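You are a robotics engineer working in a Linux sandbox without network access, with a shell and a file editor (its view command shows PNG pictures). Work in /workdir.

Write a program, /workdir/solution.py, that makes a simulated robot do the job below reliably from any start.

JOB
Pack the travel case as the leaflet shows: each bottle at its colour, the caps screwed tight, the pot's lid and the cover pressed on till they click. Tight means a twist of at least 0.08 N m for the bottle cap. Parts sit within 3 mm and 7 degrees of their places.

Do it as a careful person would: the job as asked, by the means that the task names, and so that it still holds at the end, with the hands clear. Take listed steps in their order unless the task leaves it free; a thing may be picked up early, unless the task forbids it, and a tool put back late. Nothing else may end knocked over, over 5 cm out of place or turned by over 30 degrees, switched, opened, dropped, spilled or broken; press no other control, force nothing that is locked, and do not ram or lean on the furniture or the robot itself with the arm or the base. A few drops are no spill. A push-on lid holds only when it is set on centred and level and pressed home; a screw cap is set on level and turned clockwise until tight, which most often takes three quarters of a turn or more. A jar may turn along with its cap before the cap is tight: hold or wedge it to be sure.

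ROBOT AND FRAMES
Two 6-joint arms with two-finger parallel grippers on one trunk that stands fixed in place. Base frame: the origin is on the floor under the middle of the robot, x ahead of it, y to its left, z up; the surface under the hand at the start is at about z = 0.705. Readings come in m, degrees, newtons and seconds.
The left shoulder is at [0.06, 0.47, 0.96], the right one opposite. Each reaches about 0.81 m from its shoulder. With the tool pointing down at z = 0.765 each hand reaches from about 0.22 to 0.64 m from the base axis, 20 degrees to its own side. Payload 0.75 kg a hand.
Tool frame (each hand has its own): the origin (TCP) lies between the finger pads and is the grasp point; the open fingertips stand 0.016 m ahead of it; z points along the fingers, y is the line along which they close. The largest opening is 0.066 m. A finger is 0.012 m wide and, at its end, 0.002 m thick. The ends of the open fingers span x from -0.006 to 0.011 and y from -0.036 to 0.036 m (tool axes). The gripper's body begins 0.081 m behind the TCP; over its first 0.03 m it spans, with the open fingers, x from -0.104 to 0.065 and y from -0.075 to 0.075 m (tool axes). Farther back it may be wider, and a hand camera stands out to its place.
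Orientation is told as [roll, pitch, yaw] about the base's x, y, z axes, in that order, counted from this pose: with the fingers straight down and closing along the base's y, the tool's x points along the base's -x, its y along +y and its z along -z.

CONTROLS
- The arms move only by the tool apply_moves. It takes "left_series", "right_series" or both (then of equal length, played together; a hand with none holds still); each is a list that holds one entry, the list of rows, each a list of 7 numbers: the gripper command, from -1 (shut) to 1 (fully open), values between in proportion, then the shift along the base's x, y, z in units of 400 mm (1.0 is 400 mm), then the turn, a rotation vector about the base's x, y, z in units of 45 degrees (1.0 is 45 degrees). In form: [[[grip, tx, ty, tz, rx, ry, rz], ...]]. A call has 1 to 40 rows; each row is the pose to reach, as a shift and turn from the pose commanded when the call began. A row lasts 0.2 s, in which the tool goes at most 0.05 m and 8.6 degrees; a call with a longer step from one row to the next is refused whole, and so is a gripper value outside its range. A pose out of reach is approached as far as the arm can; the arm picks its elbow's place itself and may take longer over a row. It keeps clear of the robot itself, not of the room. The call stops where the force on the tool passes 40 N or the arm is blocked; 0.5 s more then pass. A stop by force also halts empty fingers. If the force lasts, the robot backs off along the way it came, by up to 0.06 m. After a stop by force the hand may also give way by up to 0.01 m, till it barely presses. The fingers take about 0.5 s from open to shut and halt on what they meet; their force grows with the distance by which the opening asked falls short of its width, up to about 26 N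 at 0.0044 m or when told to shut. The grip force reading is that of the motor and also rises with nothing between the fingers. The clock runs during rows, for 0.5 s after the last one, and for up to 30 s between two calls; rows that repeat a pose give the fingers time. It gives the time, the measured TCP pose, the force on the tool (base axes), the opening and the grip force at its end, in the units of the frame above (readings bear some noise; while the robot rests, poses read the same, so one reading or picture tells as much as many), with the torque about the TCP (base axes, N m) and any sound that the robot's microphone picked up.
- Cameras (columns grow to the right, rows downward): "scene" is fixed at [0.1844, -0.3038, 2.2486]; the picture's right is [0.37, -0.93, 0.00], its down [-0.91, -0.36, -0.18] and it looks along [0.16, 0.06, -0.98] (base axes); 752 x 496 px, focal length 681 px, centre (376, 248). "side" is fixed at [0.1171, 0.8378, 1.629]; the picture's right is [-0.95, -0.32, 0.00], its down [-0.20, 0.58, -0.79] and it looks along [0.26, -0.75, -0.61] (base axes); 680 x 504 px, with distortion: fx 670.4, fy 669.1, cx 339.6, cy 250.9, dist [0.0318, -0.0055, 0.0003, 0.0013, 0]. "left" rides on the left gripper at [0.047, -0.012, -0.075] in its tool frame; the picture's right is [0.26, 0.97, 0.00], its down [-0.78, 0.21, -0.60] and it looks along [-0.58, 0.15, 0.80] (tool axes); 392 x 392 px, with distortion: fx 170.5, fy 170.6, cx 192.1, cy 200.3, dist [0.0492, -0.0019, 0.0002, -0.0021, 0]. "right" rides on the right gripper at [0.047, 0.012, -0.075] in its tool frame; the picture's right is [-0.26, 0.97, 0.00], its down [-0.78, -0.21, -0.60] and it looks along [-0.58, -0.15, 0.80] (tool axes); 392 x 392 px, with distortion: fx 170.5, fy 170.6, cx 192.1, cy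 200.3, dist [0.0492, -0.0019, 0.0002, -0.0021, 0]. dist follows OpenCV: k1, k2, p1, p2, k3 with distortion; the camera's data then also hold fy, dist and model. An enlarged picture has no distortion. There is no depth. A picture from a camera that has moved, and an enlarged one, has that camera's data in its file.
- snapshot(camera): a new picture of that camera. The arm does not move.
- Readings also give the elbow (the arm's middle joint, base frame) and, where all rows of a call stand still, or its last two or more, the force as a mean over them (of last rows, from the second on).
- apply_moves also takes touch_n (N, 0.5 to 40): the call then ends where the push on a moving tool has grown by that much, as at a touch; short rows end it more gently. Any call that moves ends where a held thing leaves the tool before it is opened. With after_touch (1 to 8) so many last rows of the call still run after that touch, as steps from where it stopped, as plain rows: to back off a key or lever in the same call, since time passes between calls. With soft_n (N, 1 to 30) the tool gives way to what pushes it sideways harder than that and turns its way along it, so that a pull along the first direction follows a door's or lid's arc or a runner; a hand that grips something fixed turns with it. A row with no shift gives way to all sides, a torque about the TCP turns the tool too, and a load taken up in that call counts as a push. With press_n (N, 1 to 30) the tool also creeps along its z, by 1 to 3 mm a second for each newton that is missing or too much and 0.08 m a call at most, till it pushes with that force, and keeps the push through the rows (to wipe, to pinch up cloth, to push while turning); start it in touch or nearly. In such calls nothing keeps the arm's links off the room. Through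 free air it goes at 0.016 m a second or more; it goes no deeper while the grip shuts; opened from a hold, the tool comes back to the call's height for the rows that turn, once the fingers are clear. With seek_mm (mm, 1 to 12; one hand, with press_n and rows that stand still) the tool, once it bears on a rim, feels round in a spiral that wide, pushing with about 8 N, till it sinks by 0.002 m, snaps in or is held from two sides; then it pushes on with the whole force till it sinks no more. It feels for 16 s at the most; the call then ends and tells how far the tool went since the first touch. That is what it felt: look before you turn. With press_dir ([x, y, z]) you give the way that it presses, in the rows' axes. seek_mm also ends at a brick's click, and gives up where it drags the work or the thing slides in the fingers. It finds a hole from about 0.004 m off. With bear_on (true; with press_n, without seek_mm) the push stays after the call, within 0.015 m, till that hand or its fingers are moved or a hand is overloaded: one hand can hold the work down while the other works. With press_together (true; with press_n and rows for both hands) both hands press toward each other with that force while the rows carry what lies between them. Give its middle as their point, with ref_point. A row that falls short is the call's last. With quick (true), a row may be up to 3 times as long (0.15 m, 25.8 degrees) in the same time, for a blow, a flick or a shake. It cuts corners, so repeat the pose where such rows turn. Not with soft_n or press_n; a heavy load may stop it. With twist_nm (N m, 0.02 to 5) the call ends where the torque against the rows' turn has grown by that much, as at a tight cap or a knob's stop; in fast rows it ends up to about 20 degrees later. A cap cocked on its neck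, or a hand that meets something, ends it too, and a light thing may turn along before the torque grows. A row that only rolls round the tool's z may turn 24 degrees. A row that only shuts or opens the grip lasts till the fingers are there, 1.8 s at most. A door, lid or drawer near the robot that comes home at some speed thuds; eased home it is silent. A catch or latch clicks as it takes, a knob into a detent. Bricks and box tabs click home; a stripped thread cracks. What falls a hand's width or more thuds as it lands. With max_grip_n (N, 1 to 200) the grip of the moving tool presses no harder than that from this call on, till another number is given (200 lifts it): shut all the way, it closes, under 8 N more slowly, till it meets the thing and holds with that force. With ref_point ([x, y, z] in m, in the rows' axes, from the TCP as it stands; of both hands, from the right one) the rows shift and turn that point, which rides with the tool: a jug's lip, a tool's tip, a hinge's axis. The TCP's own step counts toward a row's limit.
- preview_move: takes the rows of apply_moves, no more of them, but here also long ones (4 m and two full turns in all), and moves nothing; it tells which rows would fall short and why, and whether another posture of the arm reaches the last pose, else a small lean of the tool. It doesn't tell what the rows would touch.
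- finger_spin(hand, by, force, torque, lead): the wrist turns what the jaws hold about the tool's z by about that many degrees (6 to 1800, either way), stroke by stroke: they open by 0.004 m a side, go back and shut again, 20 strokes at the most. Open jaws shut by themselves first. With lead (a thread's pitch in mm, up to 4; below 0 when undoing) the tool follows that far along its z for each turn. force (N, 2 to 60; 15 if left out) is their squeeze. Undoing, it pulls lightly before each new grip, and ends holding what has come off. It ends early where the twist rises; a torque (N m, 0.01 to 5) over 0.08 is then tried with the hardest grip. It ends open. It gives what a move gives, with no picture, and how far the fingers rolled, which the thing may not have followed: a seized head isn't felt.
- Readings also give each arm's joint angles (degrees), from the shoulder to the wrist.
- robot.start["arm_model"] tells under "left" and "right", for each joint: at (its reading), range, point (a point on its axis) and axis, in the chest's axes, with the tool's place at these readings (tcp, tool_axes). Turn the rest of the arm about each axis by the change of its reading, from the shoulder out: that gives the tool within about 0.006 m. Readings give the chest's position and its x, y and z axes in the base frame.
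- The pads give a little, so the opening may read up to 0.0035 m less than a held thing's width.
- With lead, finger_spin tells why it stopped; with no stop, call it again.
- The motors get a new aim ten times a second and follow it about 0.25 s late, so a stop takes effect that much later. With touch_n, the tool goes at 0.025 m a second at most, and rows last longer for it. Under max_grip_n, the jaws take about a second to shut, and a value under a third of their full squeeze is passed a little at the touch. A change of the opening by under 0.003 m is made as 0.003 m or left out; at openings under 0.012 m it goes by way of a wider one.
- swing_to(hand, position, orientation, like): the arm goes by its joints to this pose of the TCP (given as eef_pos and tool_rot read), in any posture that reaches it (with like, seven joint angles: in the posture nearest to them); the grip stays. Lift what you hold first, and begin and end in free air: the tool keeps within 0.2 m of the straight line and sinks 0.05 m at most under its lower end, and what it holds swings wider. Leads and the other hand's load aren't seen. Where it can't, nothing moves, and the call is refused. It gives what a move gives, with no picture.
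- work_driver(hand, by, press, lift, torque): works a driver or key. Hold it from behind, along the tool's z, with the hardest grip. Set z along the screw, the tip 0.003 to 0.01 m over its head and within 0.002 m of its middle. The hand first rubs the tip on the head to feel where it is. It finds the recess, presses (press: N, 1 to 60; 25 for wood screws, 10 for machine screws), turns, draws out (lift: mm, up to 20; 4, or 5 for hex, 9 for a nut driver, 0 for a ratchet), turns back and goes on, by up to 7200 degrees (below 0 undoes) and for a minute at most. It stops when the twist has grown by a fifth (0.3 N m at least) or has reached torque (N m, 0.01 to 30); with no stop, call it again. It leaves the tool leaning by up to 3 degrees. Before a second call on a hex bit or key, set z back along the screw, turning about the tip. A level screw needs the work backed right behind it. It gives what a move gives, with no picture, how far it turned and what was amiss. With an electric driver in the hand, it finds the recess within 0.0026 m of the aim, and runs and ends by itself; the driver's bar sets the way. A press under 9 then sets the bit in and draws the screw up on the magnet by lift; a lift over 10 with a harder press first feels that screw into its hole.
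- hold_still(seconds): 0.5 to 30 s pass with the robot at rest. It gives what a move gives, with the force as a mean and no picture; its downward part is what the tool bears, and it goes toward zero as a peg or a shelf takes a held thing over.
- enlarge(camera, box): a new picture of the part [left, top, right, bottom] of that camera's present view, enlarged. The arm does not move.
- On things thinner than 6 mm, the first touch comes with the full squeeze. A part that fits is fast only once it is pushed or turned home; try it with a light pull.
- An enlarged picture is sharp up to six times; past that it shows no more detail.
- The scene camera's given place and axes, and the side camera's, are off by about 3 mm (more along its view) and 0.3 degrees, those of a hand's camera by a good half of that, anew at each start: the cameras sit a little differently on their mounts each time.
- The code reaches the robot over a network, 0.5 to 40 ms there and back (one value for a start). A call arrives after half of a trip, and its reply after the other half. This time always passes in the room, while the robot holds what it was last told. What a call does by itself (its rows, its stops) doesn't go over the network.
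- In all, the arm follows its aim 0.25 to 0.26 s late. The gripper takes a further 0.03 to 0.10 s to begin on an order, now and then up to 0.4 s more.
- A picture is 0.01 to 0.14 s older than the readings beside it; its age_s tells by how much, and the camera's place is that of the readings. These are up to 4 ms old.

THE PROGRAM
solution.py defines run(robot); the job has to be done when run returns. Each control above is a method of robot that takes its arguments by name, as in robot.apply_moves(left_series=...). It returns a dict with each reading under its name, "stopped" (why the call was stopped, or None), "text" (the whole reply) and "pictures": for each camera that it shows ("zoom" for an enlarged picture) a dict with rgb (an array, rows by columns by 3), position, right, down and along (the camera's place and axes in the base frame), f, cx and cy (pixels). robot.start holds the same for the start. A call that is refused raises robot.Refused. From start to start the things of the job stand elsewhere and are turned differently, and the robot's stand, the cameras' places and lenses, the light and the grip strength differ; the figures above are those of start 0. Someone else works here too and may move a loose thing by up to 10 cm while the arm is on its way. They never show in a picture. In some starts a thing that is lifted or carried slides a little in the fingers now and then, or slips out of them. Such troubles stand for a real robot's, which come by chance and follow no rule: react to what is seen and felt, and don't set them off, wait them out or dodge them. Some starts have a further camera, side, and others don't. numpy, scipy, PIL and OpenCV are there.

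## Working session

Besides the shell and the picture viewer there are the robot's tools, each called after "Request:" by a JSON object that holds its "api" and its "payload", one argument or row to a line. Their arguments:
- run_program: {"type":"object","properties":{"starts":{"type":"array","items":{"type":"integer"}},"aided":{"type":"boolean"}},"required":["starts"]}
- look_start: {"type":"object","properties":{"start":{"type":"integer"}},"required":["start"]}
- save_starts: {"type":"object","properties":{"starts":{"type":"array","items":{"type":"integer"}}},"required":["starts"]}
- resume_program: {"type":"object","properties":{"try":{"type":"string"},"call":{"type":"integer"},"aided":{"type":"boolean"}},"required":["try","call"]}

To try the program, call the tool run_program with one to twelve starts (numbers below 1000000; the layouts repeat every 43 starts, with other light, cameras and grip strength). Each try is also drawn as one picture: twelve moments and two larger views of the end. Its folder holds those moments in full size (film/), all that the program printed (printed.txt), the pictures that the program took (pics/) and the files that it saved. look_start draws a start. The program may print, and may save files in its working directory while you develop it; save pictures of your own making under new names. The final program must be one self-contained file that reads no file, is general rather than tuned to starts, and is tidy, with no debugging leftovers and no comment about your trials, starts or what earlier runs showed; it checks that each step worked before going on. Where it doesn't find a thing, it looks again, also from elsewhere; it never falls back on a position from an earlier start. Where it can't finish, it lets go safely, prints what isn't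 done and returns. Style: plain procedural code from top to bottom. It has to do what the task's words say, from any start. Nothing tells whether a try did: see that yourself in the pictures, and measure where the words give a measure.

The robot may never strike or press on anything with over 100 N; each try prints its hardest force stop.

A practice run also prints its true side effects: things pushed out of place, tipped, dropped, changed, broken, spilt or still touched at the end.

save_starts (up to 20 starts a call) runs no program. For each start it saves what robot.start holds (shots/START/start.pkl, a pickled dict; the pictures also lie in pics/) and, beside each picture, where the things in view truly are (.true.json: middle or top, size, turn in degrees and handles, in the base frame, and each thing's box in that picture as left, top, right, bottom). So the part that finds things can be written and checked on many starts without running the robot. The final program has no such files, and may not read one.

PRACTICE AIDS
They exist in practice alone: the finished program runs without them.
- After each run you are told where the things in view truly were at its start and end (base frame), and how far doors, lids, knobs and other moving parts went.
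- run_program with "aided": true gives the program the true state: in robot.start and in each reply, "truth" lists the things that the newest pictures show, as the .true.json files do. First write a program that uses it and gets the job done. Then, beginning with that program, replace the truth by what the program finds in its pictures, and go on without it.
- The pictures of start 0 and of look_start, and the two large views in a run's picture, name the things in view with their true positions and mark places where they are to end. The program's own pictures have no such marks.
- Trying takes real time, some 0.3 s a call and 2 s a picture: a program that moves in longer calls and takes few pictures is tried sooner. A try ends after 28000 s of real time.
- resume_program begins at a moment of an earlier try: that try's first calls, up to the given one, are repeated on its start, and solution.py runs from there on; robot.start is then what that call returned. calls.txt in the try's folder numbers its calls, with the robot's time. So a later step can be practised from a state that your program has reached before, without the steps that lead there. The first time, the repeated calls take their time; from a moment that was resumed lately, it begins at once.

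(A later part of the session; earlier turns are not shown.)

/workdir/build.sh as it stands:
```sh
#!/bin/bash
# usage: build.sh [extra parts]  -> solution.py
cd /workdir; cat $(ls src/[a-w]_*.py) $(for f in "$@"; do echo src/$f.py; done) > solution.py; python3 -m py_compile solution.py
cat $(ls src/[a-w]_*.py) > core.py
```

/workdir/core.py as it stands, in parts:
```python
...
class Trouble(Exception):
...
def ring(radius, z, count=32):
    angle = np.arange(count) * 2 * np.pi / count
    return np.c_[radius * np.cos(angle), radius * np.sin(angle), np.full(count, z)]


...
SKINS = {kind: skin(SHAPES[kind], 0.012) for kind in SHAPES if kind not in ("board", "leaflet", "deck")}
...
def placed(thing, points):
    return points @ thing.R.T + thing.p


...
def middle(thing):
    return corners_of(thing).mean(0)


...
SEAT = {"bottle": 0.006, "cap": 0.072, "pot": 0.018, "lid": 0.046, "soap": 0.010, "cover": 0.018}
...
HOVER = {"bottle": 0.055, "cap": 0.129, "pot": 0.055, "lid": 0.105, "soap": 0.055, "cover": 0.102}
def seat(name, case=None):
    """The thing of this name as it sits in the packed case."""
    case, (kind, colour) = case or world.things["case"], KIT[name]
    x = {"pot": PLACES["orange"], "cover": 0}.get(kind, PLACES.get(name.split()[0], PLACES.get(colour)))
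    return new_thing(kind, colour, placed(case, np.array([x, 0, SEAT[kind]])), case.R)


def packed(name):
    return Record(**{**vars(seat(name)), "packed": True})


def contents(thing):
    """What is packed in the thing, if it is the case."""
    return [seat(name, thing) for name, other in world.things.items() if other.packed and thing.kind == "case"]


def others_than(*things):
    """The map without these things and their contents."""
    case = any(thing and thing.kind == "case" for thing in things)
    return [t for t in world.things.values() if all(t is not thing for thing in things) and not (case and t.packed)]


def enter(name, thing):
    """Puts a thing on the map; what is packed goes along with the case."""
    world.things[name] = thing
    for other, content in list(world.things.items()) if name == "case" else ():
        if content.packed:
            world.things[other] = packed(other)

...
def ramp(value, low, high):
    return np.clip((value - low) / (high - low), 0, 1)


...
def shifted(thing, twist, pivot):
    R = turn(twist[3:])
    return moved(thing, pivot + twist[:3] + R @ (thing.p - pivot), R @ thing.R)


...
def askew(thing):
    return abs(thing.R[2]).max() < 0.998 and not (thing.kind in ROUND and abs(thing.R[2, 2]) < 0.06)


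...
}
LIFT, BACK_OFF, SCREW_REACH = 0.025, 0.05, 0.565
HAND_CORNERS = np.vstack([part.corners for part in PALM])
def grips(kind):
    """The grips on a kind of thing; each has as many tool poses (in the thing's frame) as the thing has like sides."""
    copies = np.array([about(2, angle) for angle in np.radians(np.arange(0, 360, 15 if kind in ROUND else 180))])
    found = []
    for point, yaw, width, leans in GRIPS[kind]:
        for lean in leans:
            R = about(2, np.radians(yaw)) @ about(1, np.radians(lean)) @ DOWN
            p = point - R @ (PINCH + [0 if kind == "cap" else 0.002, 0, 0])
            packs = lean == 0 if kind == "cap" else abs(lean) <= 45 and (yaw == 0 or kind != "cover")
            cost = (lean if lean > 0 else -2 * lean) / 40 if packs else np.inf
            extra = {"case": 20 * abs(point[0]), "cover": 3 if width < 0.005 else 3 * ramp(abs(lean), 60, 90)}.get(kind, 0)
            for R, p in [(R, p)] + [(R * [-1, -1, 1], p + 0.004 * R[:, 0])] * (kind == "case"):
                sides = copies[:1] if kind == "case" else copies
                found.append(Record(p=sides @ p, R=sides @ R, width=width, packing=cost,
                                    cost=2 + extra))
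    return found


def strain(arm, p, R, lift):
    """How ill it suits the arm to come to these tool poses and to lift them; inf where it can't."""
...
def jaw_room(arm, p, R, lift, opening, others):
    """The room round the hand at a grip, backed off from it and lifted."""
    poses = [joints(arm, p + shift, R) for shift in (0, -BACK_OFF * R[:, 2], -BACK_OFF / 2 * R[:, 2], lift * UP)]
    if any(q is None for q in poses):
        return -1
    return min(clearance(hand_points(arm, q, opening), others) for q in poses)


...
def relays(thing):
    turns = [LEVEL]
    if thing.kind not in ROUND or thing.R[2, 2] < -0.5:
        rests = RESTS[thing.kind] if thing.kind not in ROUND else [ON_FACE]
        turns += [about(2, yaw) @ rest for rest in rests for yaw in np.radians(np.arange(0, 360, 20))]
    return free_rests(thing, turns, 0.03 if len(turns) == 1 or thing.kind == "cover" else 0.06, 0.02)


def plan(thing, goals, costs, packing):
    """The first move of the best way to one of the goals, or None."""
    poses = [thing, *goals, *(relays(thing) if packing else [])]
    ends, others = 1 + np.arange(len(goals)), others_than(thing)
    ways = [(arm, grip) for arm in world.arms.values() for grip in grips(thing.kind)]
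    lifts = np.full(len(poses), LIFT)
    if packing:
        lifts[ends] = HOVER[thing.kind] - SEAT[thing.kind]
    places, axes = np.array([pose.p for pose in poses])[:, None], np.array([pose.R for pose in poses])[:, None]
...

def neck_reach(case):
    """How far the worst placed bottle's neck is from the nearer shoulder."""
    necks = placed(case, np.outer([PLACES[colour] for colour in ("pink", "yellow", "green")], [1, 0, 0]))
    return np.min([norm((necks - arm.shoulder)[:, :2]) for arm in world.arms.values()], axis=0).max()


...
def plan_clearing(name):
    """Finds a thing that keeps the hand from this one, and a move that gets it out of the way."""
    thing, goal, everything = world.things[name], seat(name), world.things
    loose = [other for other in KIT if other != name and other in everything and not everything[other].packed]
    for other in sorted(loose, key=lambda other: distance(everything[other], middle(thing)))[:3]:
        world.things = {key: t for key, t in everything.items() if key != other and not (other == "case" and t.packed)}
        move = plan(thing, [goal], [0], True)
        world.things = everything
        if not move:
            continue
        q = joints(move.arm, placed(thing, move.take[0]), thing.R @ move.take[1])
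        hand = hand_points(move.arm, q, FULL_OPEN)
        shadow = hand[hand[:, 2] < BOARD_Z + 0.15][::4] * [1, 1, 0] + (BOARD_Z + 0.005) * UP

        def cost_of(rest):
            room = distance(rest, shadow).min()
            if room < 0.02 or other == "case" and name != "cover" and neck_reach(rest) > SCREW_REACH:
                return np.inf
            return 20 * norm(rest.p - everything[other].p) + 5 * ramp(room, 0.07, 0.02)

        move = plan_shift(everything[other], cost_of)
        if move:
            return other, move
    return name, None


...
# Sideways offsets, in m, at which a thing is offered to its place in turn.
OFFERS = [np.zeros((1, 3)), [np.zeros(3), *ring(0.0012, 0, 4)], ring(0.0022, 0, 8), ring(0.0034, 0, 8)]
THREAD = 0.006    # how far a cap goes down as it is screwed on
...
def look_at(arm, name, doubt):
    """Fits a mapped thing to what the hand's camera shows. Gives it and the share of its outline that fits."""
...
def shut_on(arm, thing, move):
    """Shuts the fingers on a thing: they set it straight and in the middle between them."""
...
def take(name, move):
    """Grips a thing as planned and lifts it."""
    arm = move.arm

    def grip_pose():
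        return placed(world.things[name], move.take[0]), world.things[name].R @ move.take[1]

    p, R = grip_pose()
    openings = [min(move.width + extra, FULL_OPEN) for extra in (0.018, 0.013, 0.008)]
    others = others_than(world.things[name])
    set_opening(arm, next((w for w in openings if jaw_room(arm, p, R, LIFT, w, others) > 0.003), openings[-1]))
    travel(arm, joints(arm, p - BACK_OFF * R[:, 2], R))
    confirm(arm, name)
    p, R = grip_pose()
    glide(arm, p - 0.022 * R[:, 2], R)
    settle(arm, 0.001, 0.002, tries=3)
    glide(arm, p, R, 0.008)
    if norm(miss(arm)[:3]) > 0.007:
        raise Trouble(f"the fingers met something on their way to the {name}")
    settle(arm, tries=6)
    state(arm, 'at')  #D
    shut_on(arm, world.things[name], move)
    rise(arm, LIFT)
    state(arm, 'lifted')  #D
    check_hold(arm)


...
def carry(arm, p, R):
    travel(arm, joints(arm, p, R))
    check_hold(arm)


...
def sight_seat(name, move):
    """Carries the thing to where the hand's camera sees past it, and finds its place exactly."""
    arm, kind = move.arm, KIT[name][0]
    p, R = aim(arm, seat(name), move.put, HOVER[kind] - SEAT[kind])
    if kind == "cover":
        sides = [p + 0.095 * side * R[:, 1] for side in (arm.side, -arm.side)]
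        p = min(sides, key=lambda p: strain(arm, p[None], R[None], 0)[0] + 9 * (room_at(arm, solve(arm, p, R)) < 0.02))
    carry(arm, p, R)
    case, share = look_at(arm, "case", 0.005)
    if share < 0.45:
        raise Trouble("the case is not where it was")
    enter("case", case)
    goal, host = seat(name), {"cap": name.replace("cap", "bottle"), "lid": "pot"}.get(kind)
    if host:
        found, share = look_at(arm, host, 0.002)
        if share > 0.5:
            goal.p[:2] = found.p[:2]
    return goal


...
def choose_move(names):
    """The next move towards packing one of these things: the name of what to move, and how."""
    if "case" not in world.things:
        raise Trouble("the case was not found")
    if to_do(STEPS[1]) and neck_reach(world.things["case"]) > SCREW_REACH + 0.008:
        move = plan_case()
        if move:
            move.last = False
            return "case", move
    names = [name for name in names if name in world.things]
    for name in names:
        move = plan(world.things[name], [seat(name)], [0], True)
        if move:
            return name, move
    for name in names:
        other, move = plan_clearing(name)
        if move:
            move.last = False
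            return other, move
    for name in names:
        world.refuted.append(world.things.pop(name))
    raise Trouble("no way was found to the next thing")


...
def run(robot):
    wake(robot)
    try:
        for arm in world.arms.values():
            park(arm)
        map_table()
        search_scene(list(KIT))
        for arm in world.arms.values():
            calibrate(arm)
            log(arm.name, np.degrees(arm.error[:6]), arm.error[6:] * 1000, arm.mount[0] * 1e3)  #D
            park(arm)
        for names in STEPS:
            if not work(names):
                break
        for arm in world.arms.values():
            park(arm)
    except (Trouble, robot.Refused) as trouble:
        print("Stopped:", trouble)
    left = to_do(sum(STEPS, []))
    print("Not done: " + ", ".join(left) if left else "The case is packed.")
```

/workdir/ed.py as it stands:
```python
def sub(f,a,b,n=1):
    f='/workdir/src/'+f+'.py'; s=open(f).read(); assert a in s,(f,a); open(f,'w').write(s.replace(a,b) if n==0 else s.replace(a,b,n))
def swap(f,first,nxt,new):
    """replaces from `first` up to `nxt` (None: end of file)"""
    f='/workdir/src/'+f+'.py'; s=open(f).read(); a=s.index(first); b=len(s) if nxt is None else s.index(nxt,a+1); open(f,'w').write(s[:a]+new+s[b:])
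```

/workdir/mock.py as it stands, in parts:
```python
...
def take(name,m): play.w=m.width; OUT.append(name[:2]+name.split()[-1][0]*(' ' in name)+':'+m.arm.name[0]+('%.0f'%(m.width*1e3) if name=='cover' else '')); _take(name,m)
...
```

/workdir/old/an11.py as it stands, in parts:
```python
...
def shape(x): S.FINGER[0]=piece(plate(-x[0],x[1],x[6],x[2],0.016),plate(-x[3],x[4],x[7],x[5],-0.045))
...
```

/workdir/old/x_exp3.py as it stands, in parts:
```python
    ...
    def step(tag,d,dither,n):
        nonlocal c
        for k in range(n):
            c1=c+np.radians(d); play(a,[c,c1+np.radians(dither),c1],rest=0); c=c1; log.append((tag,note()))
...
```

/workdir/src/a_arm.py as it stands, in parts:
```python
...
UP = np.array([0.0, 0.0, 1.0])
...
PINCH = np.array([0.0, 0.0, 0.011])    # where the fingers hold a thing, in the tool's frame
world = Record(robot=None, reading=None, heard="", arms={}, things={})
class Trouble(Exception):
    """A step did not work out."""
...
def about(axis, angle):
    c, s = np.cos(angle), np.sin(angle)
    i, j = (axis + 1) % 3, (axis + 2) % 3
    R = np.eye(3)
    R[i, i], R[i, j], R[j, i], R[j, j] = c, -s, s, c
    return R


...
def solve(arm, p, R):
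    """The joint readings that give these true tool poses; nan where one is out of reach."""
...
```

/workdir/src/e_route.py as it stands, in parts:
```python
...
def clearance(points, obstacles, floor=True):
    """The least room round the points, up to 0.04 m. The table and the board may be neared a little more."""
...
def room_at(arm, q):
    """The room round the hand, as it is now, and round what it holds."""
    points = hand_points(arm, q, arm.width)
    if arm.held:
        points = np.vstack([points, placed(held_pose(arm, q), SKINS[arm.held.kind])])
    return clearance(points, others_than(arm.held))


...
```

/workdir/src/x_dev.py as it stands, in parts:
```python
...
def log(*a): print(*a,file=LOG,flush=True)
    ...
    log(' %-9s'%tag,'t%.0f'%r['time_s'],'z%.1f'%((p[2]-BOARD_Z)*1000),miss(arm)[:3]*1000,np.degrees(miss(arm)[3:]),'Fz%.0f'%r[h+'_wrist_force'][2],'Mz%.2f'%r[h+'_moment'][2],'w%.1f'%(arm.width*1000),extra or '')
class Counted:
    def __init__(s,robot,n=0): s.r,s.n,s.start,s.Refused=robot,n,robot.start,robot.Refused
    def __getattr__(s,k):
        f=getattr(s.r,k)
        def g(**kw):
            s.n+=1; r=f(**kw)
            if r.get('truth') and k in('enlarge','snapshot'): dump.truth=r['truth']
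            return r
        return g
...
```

```bash
cd /workdir; cat > t1.py <<'E'
from ed import *
swap('h_plan','def plan(thing','def neck_reach','''def swung(thing, grip, angle):
    """The thing turned flat about the point where this grip pinches it."""
    return shifted(thing, np.r_[0, 0, 0, angle * UP], placed(thing, grip[0] + grip[1] @ PINCH))


def plan(thing, goals, costs, packing, swing=0.0):
    """The first move of the best way to one of the goals, or None.

    With a swing, the jaws come aslant to a thin wall and turn the thing by that angle as they shut.
    """
    poses = [thing, *goals, *(relays(thing) if packing else [])]
    ends, others = 1 + np.arange(len(goals)), others_than(thing)
    ways = [(arm, grip) for arm in world.arms.values() for grip in grips(thing.kind)]
    lifts = np.full(len(poses), LIFT)
    if packing:
        lifts[ends] = HOVER[thing.kind] - SEAT[thing.kind]
    places, axes = np.array([pose.p for pose in poses])[:, None], np.array([pose.R for pose in poses])[:, None]
    table = np.zeros((len(poses), len(ways), len(ways[0][1].p)))
    for k, (arm, grip) in enumerate(ways):
        p, R = places + (axes @ grip.p[..., None])[..., 0], axes @ grip.R
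        p[0], R[0] = p[0] + (R[0] - about(2, swing) @ R[0]) @ PINCH, about(2, swing) @ R[0]
        table[:, k] = strain(arm, p, R, lifts[:, None, None]) + grip.cost
        if swing and grip.width > THIN:
            table[0, k] = np.inf
        if packing:
            table[ends, k] += grip.packing
        if packing and thing.kind == "cap":
            roll = np.nan_to_num(np.degrees(solve(arm, p[ends], R[ends]))[..., 5])
            table[ends, k] += np.where(roll < -45, ramp(roll, -150, -45), np.inf)
    table[ends] += np.reshape(costs, (-1, 1, 1))
    table[0] += np.random.default_rng(world.setbacks).random(table.shape[1:]) * min(2 * world.setbacks, 4)
    checked, best = np.zeros(table.shape, bool), table.min(2)

    def check(i, k, copy):
        arm, grip = ways[k]
        pose = poses[i] if i else swung(thing, (grip.p[copy], grip.R[copy]), swing)
        p, R = placed(pose, grip.p[copy]), pose.R @ grip.R[copy]
        room = jaw_room(arm, p, R, lifts[i], grip.width + 0.008, others + contents(pose))
        if swing and not i:
            room = min(room, clearance(placed(pose, SKINS[pose.kind]), others, floor=False))
        table[i, k, copy] += 3 * ramp(room, 0.012, 0.001) if room > 0.001 else np.inf
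        checked[i, k, copy], best[i, k] = True, table[i, k].min()

    for turns in range(1, 3000):
        if turns % 150 == 0:
            table[~checked] += 0.5    # a long search settles for what it has checked
            best[:] = table.min(2)
        reached, steps = np.r_[0, np.full(len(poses) - 1, np.inf)], []
        for _ in range(4 if packing else 1):
            holding = reached[:, None] + best
            holding[ends] = np.inf
            resting = holding.min(0) + best
            reached = resting.min(1)
            steps.append((reached, resting.argmin(1), holding.argmin(0)))
        totals = np.array([step[0][ends] for step in steps])
        if packing and thing.kind == "cap" and askew(thing):
            totals[0] = np.inf
        if not np.isfinite(totals.min()):
            return None
        count, i = np.unravel_index(totals.argmin(), totals.shape)
        i, route = ends[i], []
        for _, way, source in steps[count::-1]:
            route, i = [(source[way[i]], way[i]), (i, way[i])] + route, source[way[i]]
        route = [(i, k, table[i, k].argmin()) for i, k in route]
        unchecked = [entry for entry in route if not checked[entry]]
        if not unchecked:
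            (_, k, take), (i, _, put) = route[:2]
            arm, grip = ways[k]
            log('PLAN', thing.kind, '%.1f' % totals.min(), [(ways[k][0].name[0], int(k) % (len(ways) // 2), *(middle(poses[i])[:2] * 100).round().astype(int).tolist()) for i, k, _ in route[1::2]], checked.sum(), swing)  #D
            return Record(arm=arm, width=grip.width, take=(grip.p[take], grip.R[take]), swing=swing, goal=poses[i],
                          put=poses[i].R @ grip.R[put], last=packing and i in ends)
        for entry in unchecked:
            check(*entry)
    return None


''')
sub('h_plan','LIFT, BACK_OFF, SCREW_REACH = 0.025, 0.05, 0.565','LIFT, BACK_OFF, SCREW_REACH, THIN = 0.025, 0.05, 0.565, 0.005')
sub('h_plan','3 if width < 0.005 else','3 if width < THIN else')
sub('w_main','''        if move:
            move.last = False
            return "case", move''','''        if move:
            return "case", move''')
sub('w_main','''        move = plan(world.things[name], [seat(name)], [0], True)
        if move:
            return name, move
''','''        for swing in np.radians([0, 15, -15, 30, -30] if name == "cover" else [0]):
            move = plan(world.things[name], [seat(name)], [0], True, swing)
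            if move:
                return name, move
''')
sub('w_main','''            move.last = False
            return other, move''','''            return other, move''')
sub('i_handle','''    def grip_pose():
        return placed(world.things[name], move.take[0]), world.things[name].R @ move.take[1]
''','''    def grip_pose():
        thing = swung(world.things[name], move.take, move.swing)
        return placed(thing, move.take[0]), thing.R @ move.take[1]
''')
sub('i_handle','shut_on(arm, world.things[name], move)','shut_on(arm, swung(world.things[name], move.take, move.swing), move)')
swap('i_handle','''    if kind == "cover":
        sides''','''    enter("case", case)''','''    stands = [p]
    if kind == "cover":
        stands = sorted((p + shift * arm.side * R[:, 1] for shift in (0.095, -0.145)),
                        key=lambda p: strain(arm, p[None], R[None], 0)[0] + 9 * (room_at(arm, solve(arm, p, R)) < 0.02))
    for p in stands:
        carry(arm, p, R)
        case, share = look_at(arm, "case", 0.005)
        if share > 0.45:
            break
    else:
        raise Trouble("the case is not where it was")
''')
sub('i_handle','OFFERS = [np.zeros((1, 3)), [np.zeros(3), *ring(0.0012, 0, 4)], ring(0.0022, 0, 8), ring(0.0034, 0, 8)]','OFFERS = [np.zeros((1, 3)), [np.zeros(3), *ring(0.0013, 0, 4)], ring(0.0026, 0, 7)]')
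sub('w_main','''    print("Not done: " + ", ".join(left) if left else "The case is packed.")''','''    print("Not done: " + ", ".join(left) if left else "The case is packed.")
    for doubt in world.doubts:
        print("Unsure:", doubt)''')
sub('x_dev','''            s.n+=1; r=f(**kw)
''','''            s.n+=1; r=f(**kw)
            if r.get('time_s',0)>s.cap: raise RuntimeError('dev time cap')
''')
sub('x_dev','''class Counted:
''','''class Counted:
    cap=1900
''')
E
python3 t1.py; ./build.sh x_dev; (OMP_NUM_THREADS=1 timeout 560 python3 mock.py 28 0 1 2 3 4 5 6 7 8 9 10 11 12 13 > tmp/m1.txt 2>&1 &  OMP_NUM_THREADS=1 timeout 560 python3 mock.py 14 15 16 17 18 19 20 21 22 23 24 25 26 27 29 > tmp/m2.txt 2>&1; wait); cut -c1-220 tmp/m1.txt tmp/m2.txt
```

```text
28 13s pib:l yeb:l grb:l pic:l yec:l grc:l grc:l po:r li:r so:r ca:l co:l2 co:l50 co:l14 RRT0s !no free way for the left arm @pack/insert/sight_seat/carry/travel RRT0s !no way was found to the next thing @choose_move !no
0 14s ca:r pib:l yeb:l grb:r pic:r yec:r grc:l grc:r po:r li:r so:r ca:r co:r2 co:r50 co:r14 RRT0s !no free way for the right arm @pack/insert/sight_seat/carry/travel RRT0s !no way was found to the next thing @choose_mov
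1 10s ca:r pib:l yeb:l grb:l pic:l yec:l yec:r grc:l grc:r po:r li:r so:r co:r50 co:r14
2 7s pib:l pib:r yeb:r grb:r pic:r yec:r grc:l grc:r po:r li:r so:r co:r14 RRT0s !no free way for the right arm @pack/insert/sight_seat/carry/travel RRT0s !no way was found to the next thing @choose_move !no way was foun
3 10s ca:r pib:l yeb:l grb:l pic:r yec:l yec:r grc:l grc:r po:r li:r so:r co:r50 co:l14 RRT0s !no free way for the left arm @pack/insert/sight_seat/carry/travel RRT0s !no way was found to the next thing @choose_move !no 
4 11s ca:r pib:l yeb:r grb:r pic:r yec:r grc:l grc:r po:r li:r so:r co:r50 RRT1s co:r14 RRT0s !no free way for the right arm @pack/insert/sight_seat/carry/travel RRT0s !no way was found to the next thing @choose_move !no
5 5s pib:l yeb:l grb:l pic:l yec:l grc:l po:l li:r so:r co:r14 RRT0s !no free way for the right arm @pack/insert/sight_seat/carry/travel RRT0s !no way was found to the next thing @choose_move !no way was found to the nex
6 7s pib:r yeb:r grb:r pic:r yec:l yec:r grc:r po:r li:r so:r co:r50 co:r14 RRT0s !no free way for the right arm @pack/insert/sight_seat/carry/travel RRT0s !no way was found to the next thing @choose_move !no way was fou
7 11s ca:r pib:l pib:l yeb:l grb:l pic:l yec:l yec:r grc:l grc:r po:r li:r so:l so:r co:r50 co:r14 RRT0s !no free way for the right arm @pack/insert/sight_seat/carry/travel RRT0s !no way was found to the next thing @choo
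8 9s pib:l yeb:r grb:r pic:r yec:r grc:r po:r li:r so:r co:r2 co:r50 RRT1s co:r14 RRT0s !no free way for the right arm @pack/insert/sight_seat/carry/travel RRT0s !no way was found to the next thing @choose_move !no way w
9 11s pib:l pib:r yeb:r grb:r pic:r yec:r grc:l grc:r po:r li:r so:r co:r2 co:r50 co:r14 RRT0s !no free way for the right arm @pack/insert/sight_seat/carry/travel RRT0s !no way was found to the next thing @choose_move !n
10 17s ca:r pib:l pib:l yeb:l grb:l grb:r pic:l yec:l yec:r yec:r grc:r RRT1s grc:r po:r li:r so:r co:r2 co:l50 co:l14 RRT0s !no free way for the left arm @pack/insert/sight_seat/carry/travel RRT0s !no way was found to t
11 12s pib:l yeb:l grb:l pic:l yec:l grc:l grc:r po:r li:r so:l so:r co:r2 co:r50 co:r14 RRT0s !no free way for the right arm @pack/insert/sight_seat/carry/travel RRT0s !no way was found to the next thing @choose_move !n
12 12s ca:r pib:l yeb:l grb:l pic:r yec:l yec:r grc:l grc:r po:r li:r so:r RRT0s co:r2 co:l50 co:r14 RRT0s !no free way for the right arm @pack/insert/sight_seat/carry/travel RRT0s !no way was found to the next thing @ch
13 11s ca:r pib:l yeb:l yeb:r grb:l grb:r pic:l pic:r yec:l yec:r grc:l grc:r po:r li:r so:r co:r50 co:r14 RRT0s !no free way for the right arm @pack/insert/sight_seat/carry/travel RRT0s RRT0s !no way was found to the ne
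14 9s ca:r pib:l yeb:l grb:l pic:l yec:r grc:l grc:r po:r li:r so:r co:r2 co:r50 co:r14
15 8s ca:r pib:l yeb:l grb:l pic:l yec:l grc:l po:r li:r so:r co:r2 co:r50 co:r14 RRT0s !no free way for the right arm @pack/insert/sight_seat/carry/travel RRT0s !no way was found to the next thing @choose_move !no way w
16 9s ca:r pib:l yeb:l grb:l pic:l yec:l grc:l grc:r po:r li:r so:r co:r2 co:r50 co:r14
17 13s ca:r pib:l yeb:l grb:l pic:l yec:l grc:l grc:r grc:r po:r li:r so:r co:r50 co:r14 RRT0s !no free way for the right arm @pack/insert/sight_seat/carry/travel RRT0s !no way was found to the next thing @choose_move !n
18 10s ca:r pib:l yeb:l grb:l pic:l yec:l yec:r grc:l grc:r po:r li:r so:r co:r50 co:r14
19 12s ca:r pib:l yeb:l grb:l pic:l pic:r yec:l yec:r grc:l grc:r po:r li:r so:r co:r2 co:l50 co:r14 RRT0s !no free way for the right arm @pack/insert/sight_seat/carry/travel RRT0s !no way was found to the next thing @ch
20 9s pib:l pib:r yeb:l grb:l grb:r pic:r yec:l yec:r grc:l grc:r po:r li:r so:r co:r50 co:r14 RRT0s !no free way for the right arm @pack/insert/sight_seat/carry/travel RRT0s !no way was found to the next thing @choose_m
21 10s ca:r pib:l yeb:l grb:l pic:r yec:l yec:r grc:l grc:r po:r li:r so:r co:r14 RRT1s RRT0s !no free way for the right arm @pack/insert/sight_seat/carry/travel RRT0s !no way was found to the next thing @choose_move !no
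22 9s ca:l pib:l yeb:l grb:l pic:l yec:l grc:l po:r po:l li:r so:l co:r50 co:l14 RRT0s !no free way for the left arm @pack/insert/sight_seat/carry/travel RRT0s !no way was found to the next thing @choose_move !no way was
23 12s ca:r pib:l pib:r yeb:l grb:l pic:l pic:r yec:l yec:r grc:l grc:r po:r li:r so:l co:r14 RRT0s !no free way for the right arm @pack/insert/sight_seat/carry/travel RRT0s !no way was found to the next thing @choose_mo
24 10s ca:r pib:l yeb:l grb:l pic:l yec:l yec:r grc:l grc:r po:r li:r so:r co:r50 co:r14
25 8s ca:r pib:l pib:l yeb:l grb:l pic:l yec:l grc:l po:r li:r so:r co:r14 RRT0s !no free way for the right arm @pack/insert/sight_seat/carry/travel RRT0s !no way was found to the next thing @choose_move !no way was foun
26 6s pib:l pib:r yeb:r grb:r pic:r yec:r grc:r po:r li:r so:r co:r50 co:r14 RRT0s !no free way for the right arm @pack/insert/sight_seat/carry/travel RRT0s !no way was found to the next thing @choose_move !no way was fo
27 9s ca:r pib:l yeb:l grb:l pic:l yec:l grc:l grc:r po:r li:r so:r co:r50 co:r14
29 10s ca:r pib:l yeb:l grb:l pic:r yec:r grc:l grc:r po:r li:r so:r co:r2 co:l50 co:r14 RRT0s !no free way for the right arm @pack/insert/sight_seat/carry/travel RRT0s !no way was found to the next thing @choose_move !n
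```

```bash
cd /workdir; cat > t1.py <<'E'
from ed import *
sub('i_handle','    shut_on(arm, swung(world.things[name], move.take, move.swing), move)','''    enter(name, swung(world.things[name], move.take, move.swing))
    shut_on(arm, world.things[name], move)''')
E
python3 t1.py; ./build.sh x_dev; (OMP_NUM_THREADS=1 timeout 560 python3 mock.py 28 0 1 2 3 4 5 6 7 8 9 10 11 12 13 > tmp/m1.txt 2>&1 &  OMP_NUM_THREADS=1 timeout 560 python3 mock.py 14 15 16 17 18 19 20 21 22 23 24 25 26 27 29 > tmp/m2.txt 2>&1; wait); cat tmp/m1.txt tmp/m2.txt | grep '!' | cut -c1-260; cat tmp/m1.txt tmp/m2.txt | wc -l
```

```text
30
```

```bash
cd /workdir/runs; for d in 024_* 021_*; do echo $d $(ls $d | wc -l) $(stat -c %y $d/log.txt 2>/dev/null | cut -c12-19) $(ls -tr $d | head -1) $(stat -c %y $d/$(ls -tr $d | head -1) | cut -c12-19) $(tail -1 $d/calls.txt | cut -c1-50); done; nproc; cat ../lg.sh
```

```text
024_start0 388 07:37:03 film.png 00:00:00 871 1105.4 s apply_moves
024_start19 447 07:48:33 film.png 00:00:00 1050 1339.4 s apply_moves
024_start20 1580 09:46:00 film.png 00:00:00 5026 4291.9 s apply_moves
024_start27 355 07:33:34 film.png 00:00:00 810 985.9 s apply_moves
024_start5 478 07:44:55 film.png 00:00:00 1033 1291.1 s apply_moves
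024_start6 1561 09:46:21 film.png 00:00:00 5279 4527.4 s apply_moves
021_start43 7 film.png 00:00:00 15 11.6 s snapshot
021_start44 7 film.png 00:00:00 18 10.8 s snapshot
021_start46 7 film.png 00:00:00 15 11.7 s snapshot
021_start49 7 film.png 00:00:00 18 12.2 s snapshot
021_start54 7 film.png 00:00:00 18 11.9 s snapshot
021_start62 7 film.png 00:00:00 22 11.5 s snapshot
021_start63 7 film.png 00:00:00 22 12.1 s snapshot
021_start67 7 film.png 00:00:00 18 11.3 s snapshot
021_start69 7 film.png 00:00:00 12 9.7 s snapshot
021_start71 7 film.png 00:00:00 22 10.9 s snapshot
2
#!/bin/bash
# lg.sh RUN_startS [pattern]: compact log
P=${2:-"held|look|SLID|search|HEIGHT|MOVE|STROKE|TROUBLE|SURVEY|survey|put back|^left|^right"}
python3 - "$1" "$P" <<'F'
import sys,re
L=open('/workdir/runs/%s/log.txt'%sys.argv[1]).read().split('\n')
for i,l in enumerate(L):
    if re.search(sys.argv[2],l):
        n=next((m.strip() for m in L[i+1:i+3] if re.fullmatch(r'\s+\[\d+\]',m)),'') if re.match('held|look|SLID|SURVEY',l) else ''
        print(re.sub(r' +',' ',l).replace('[ ','[').replace(' ]',']').replace('np.float64','')[:130],n)
F
```

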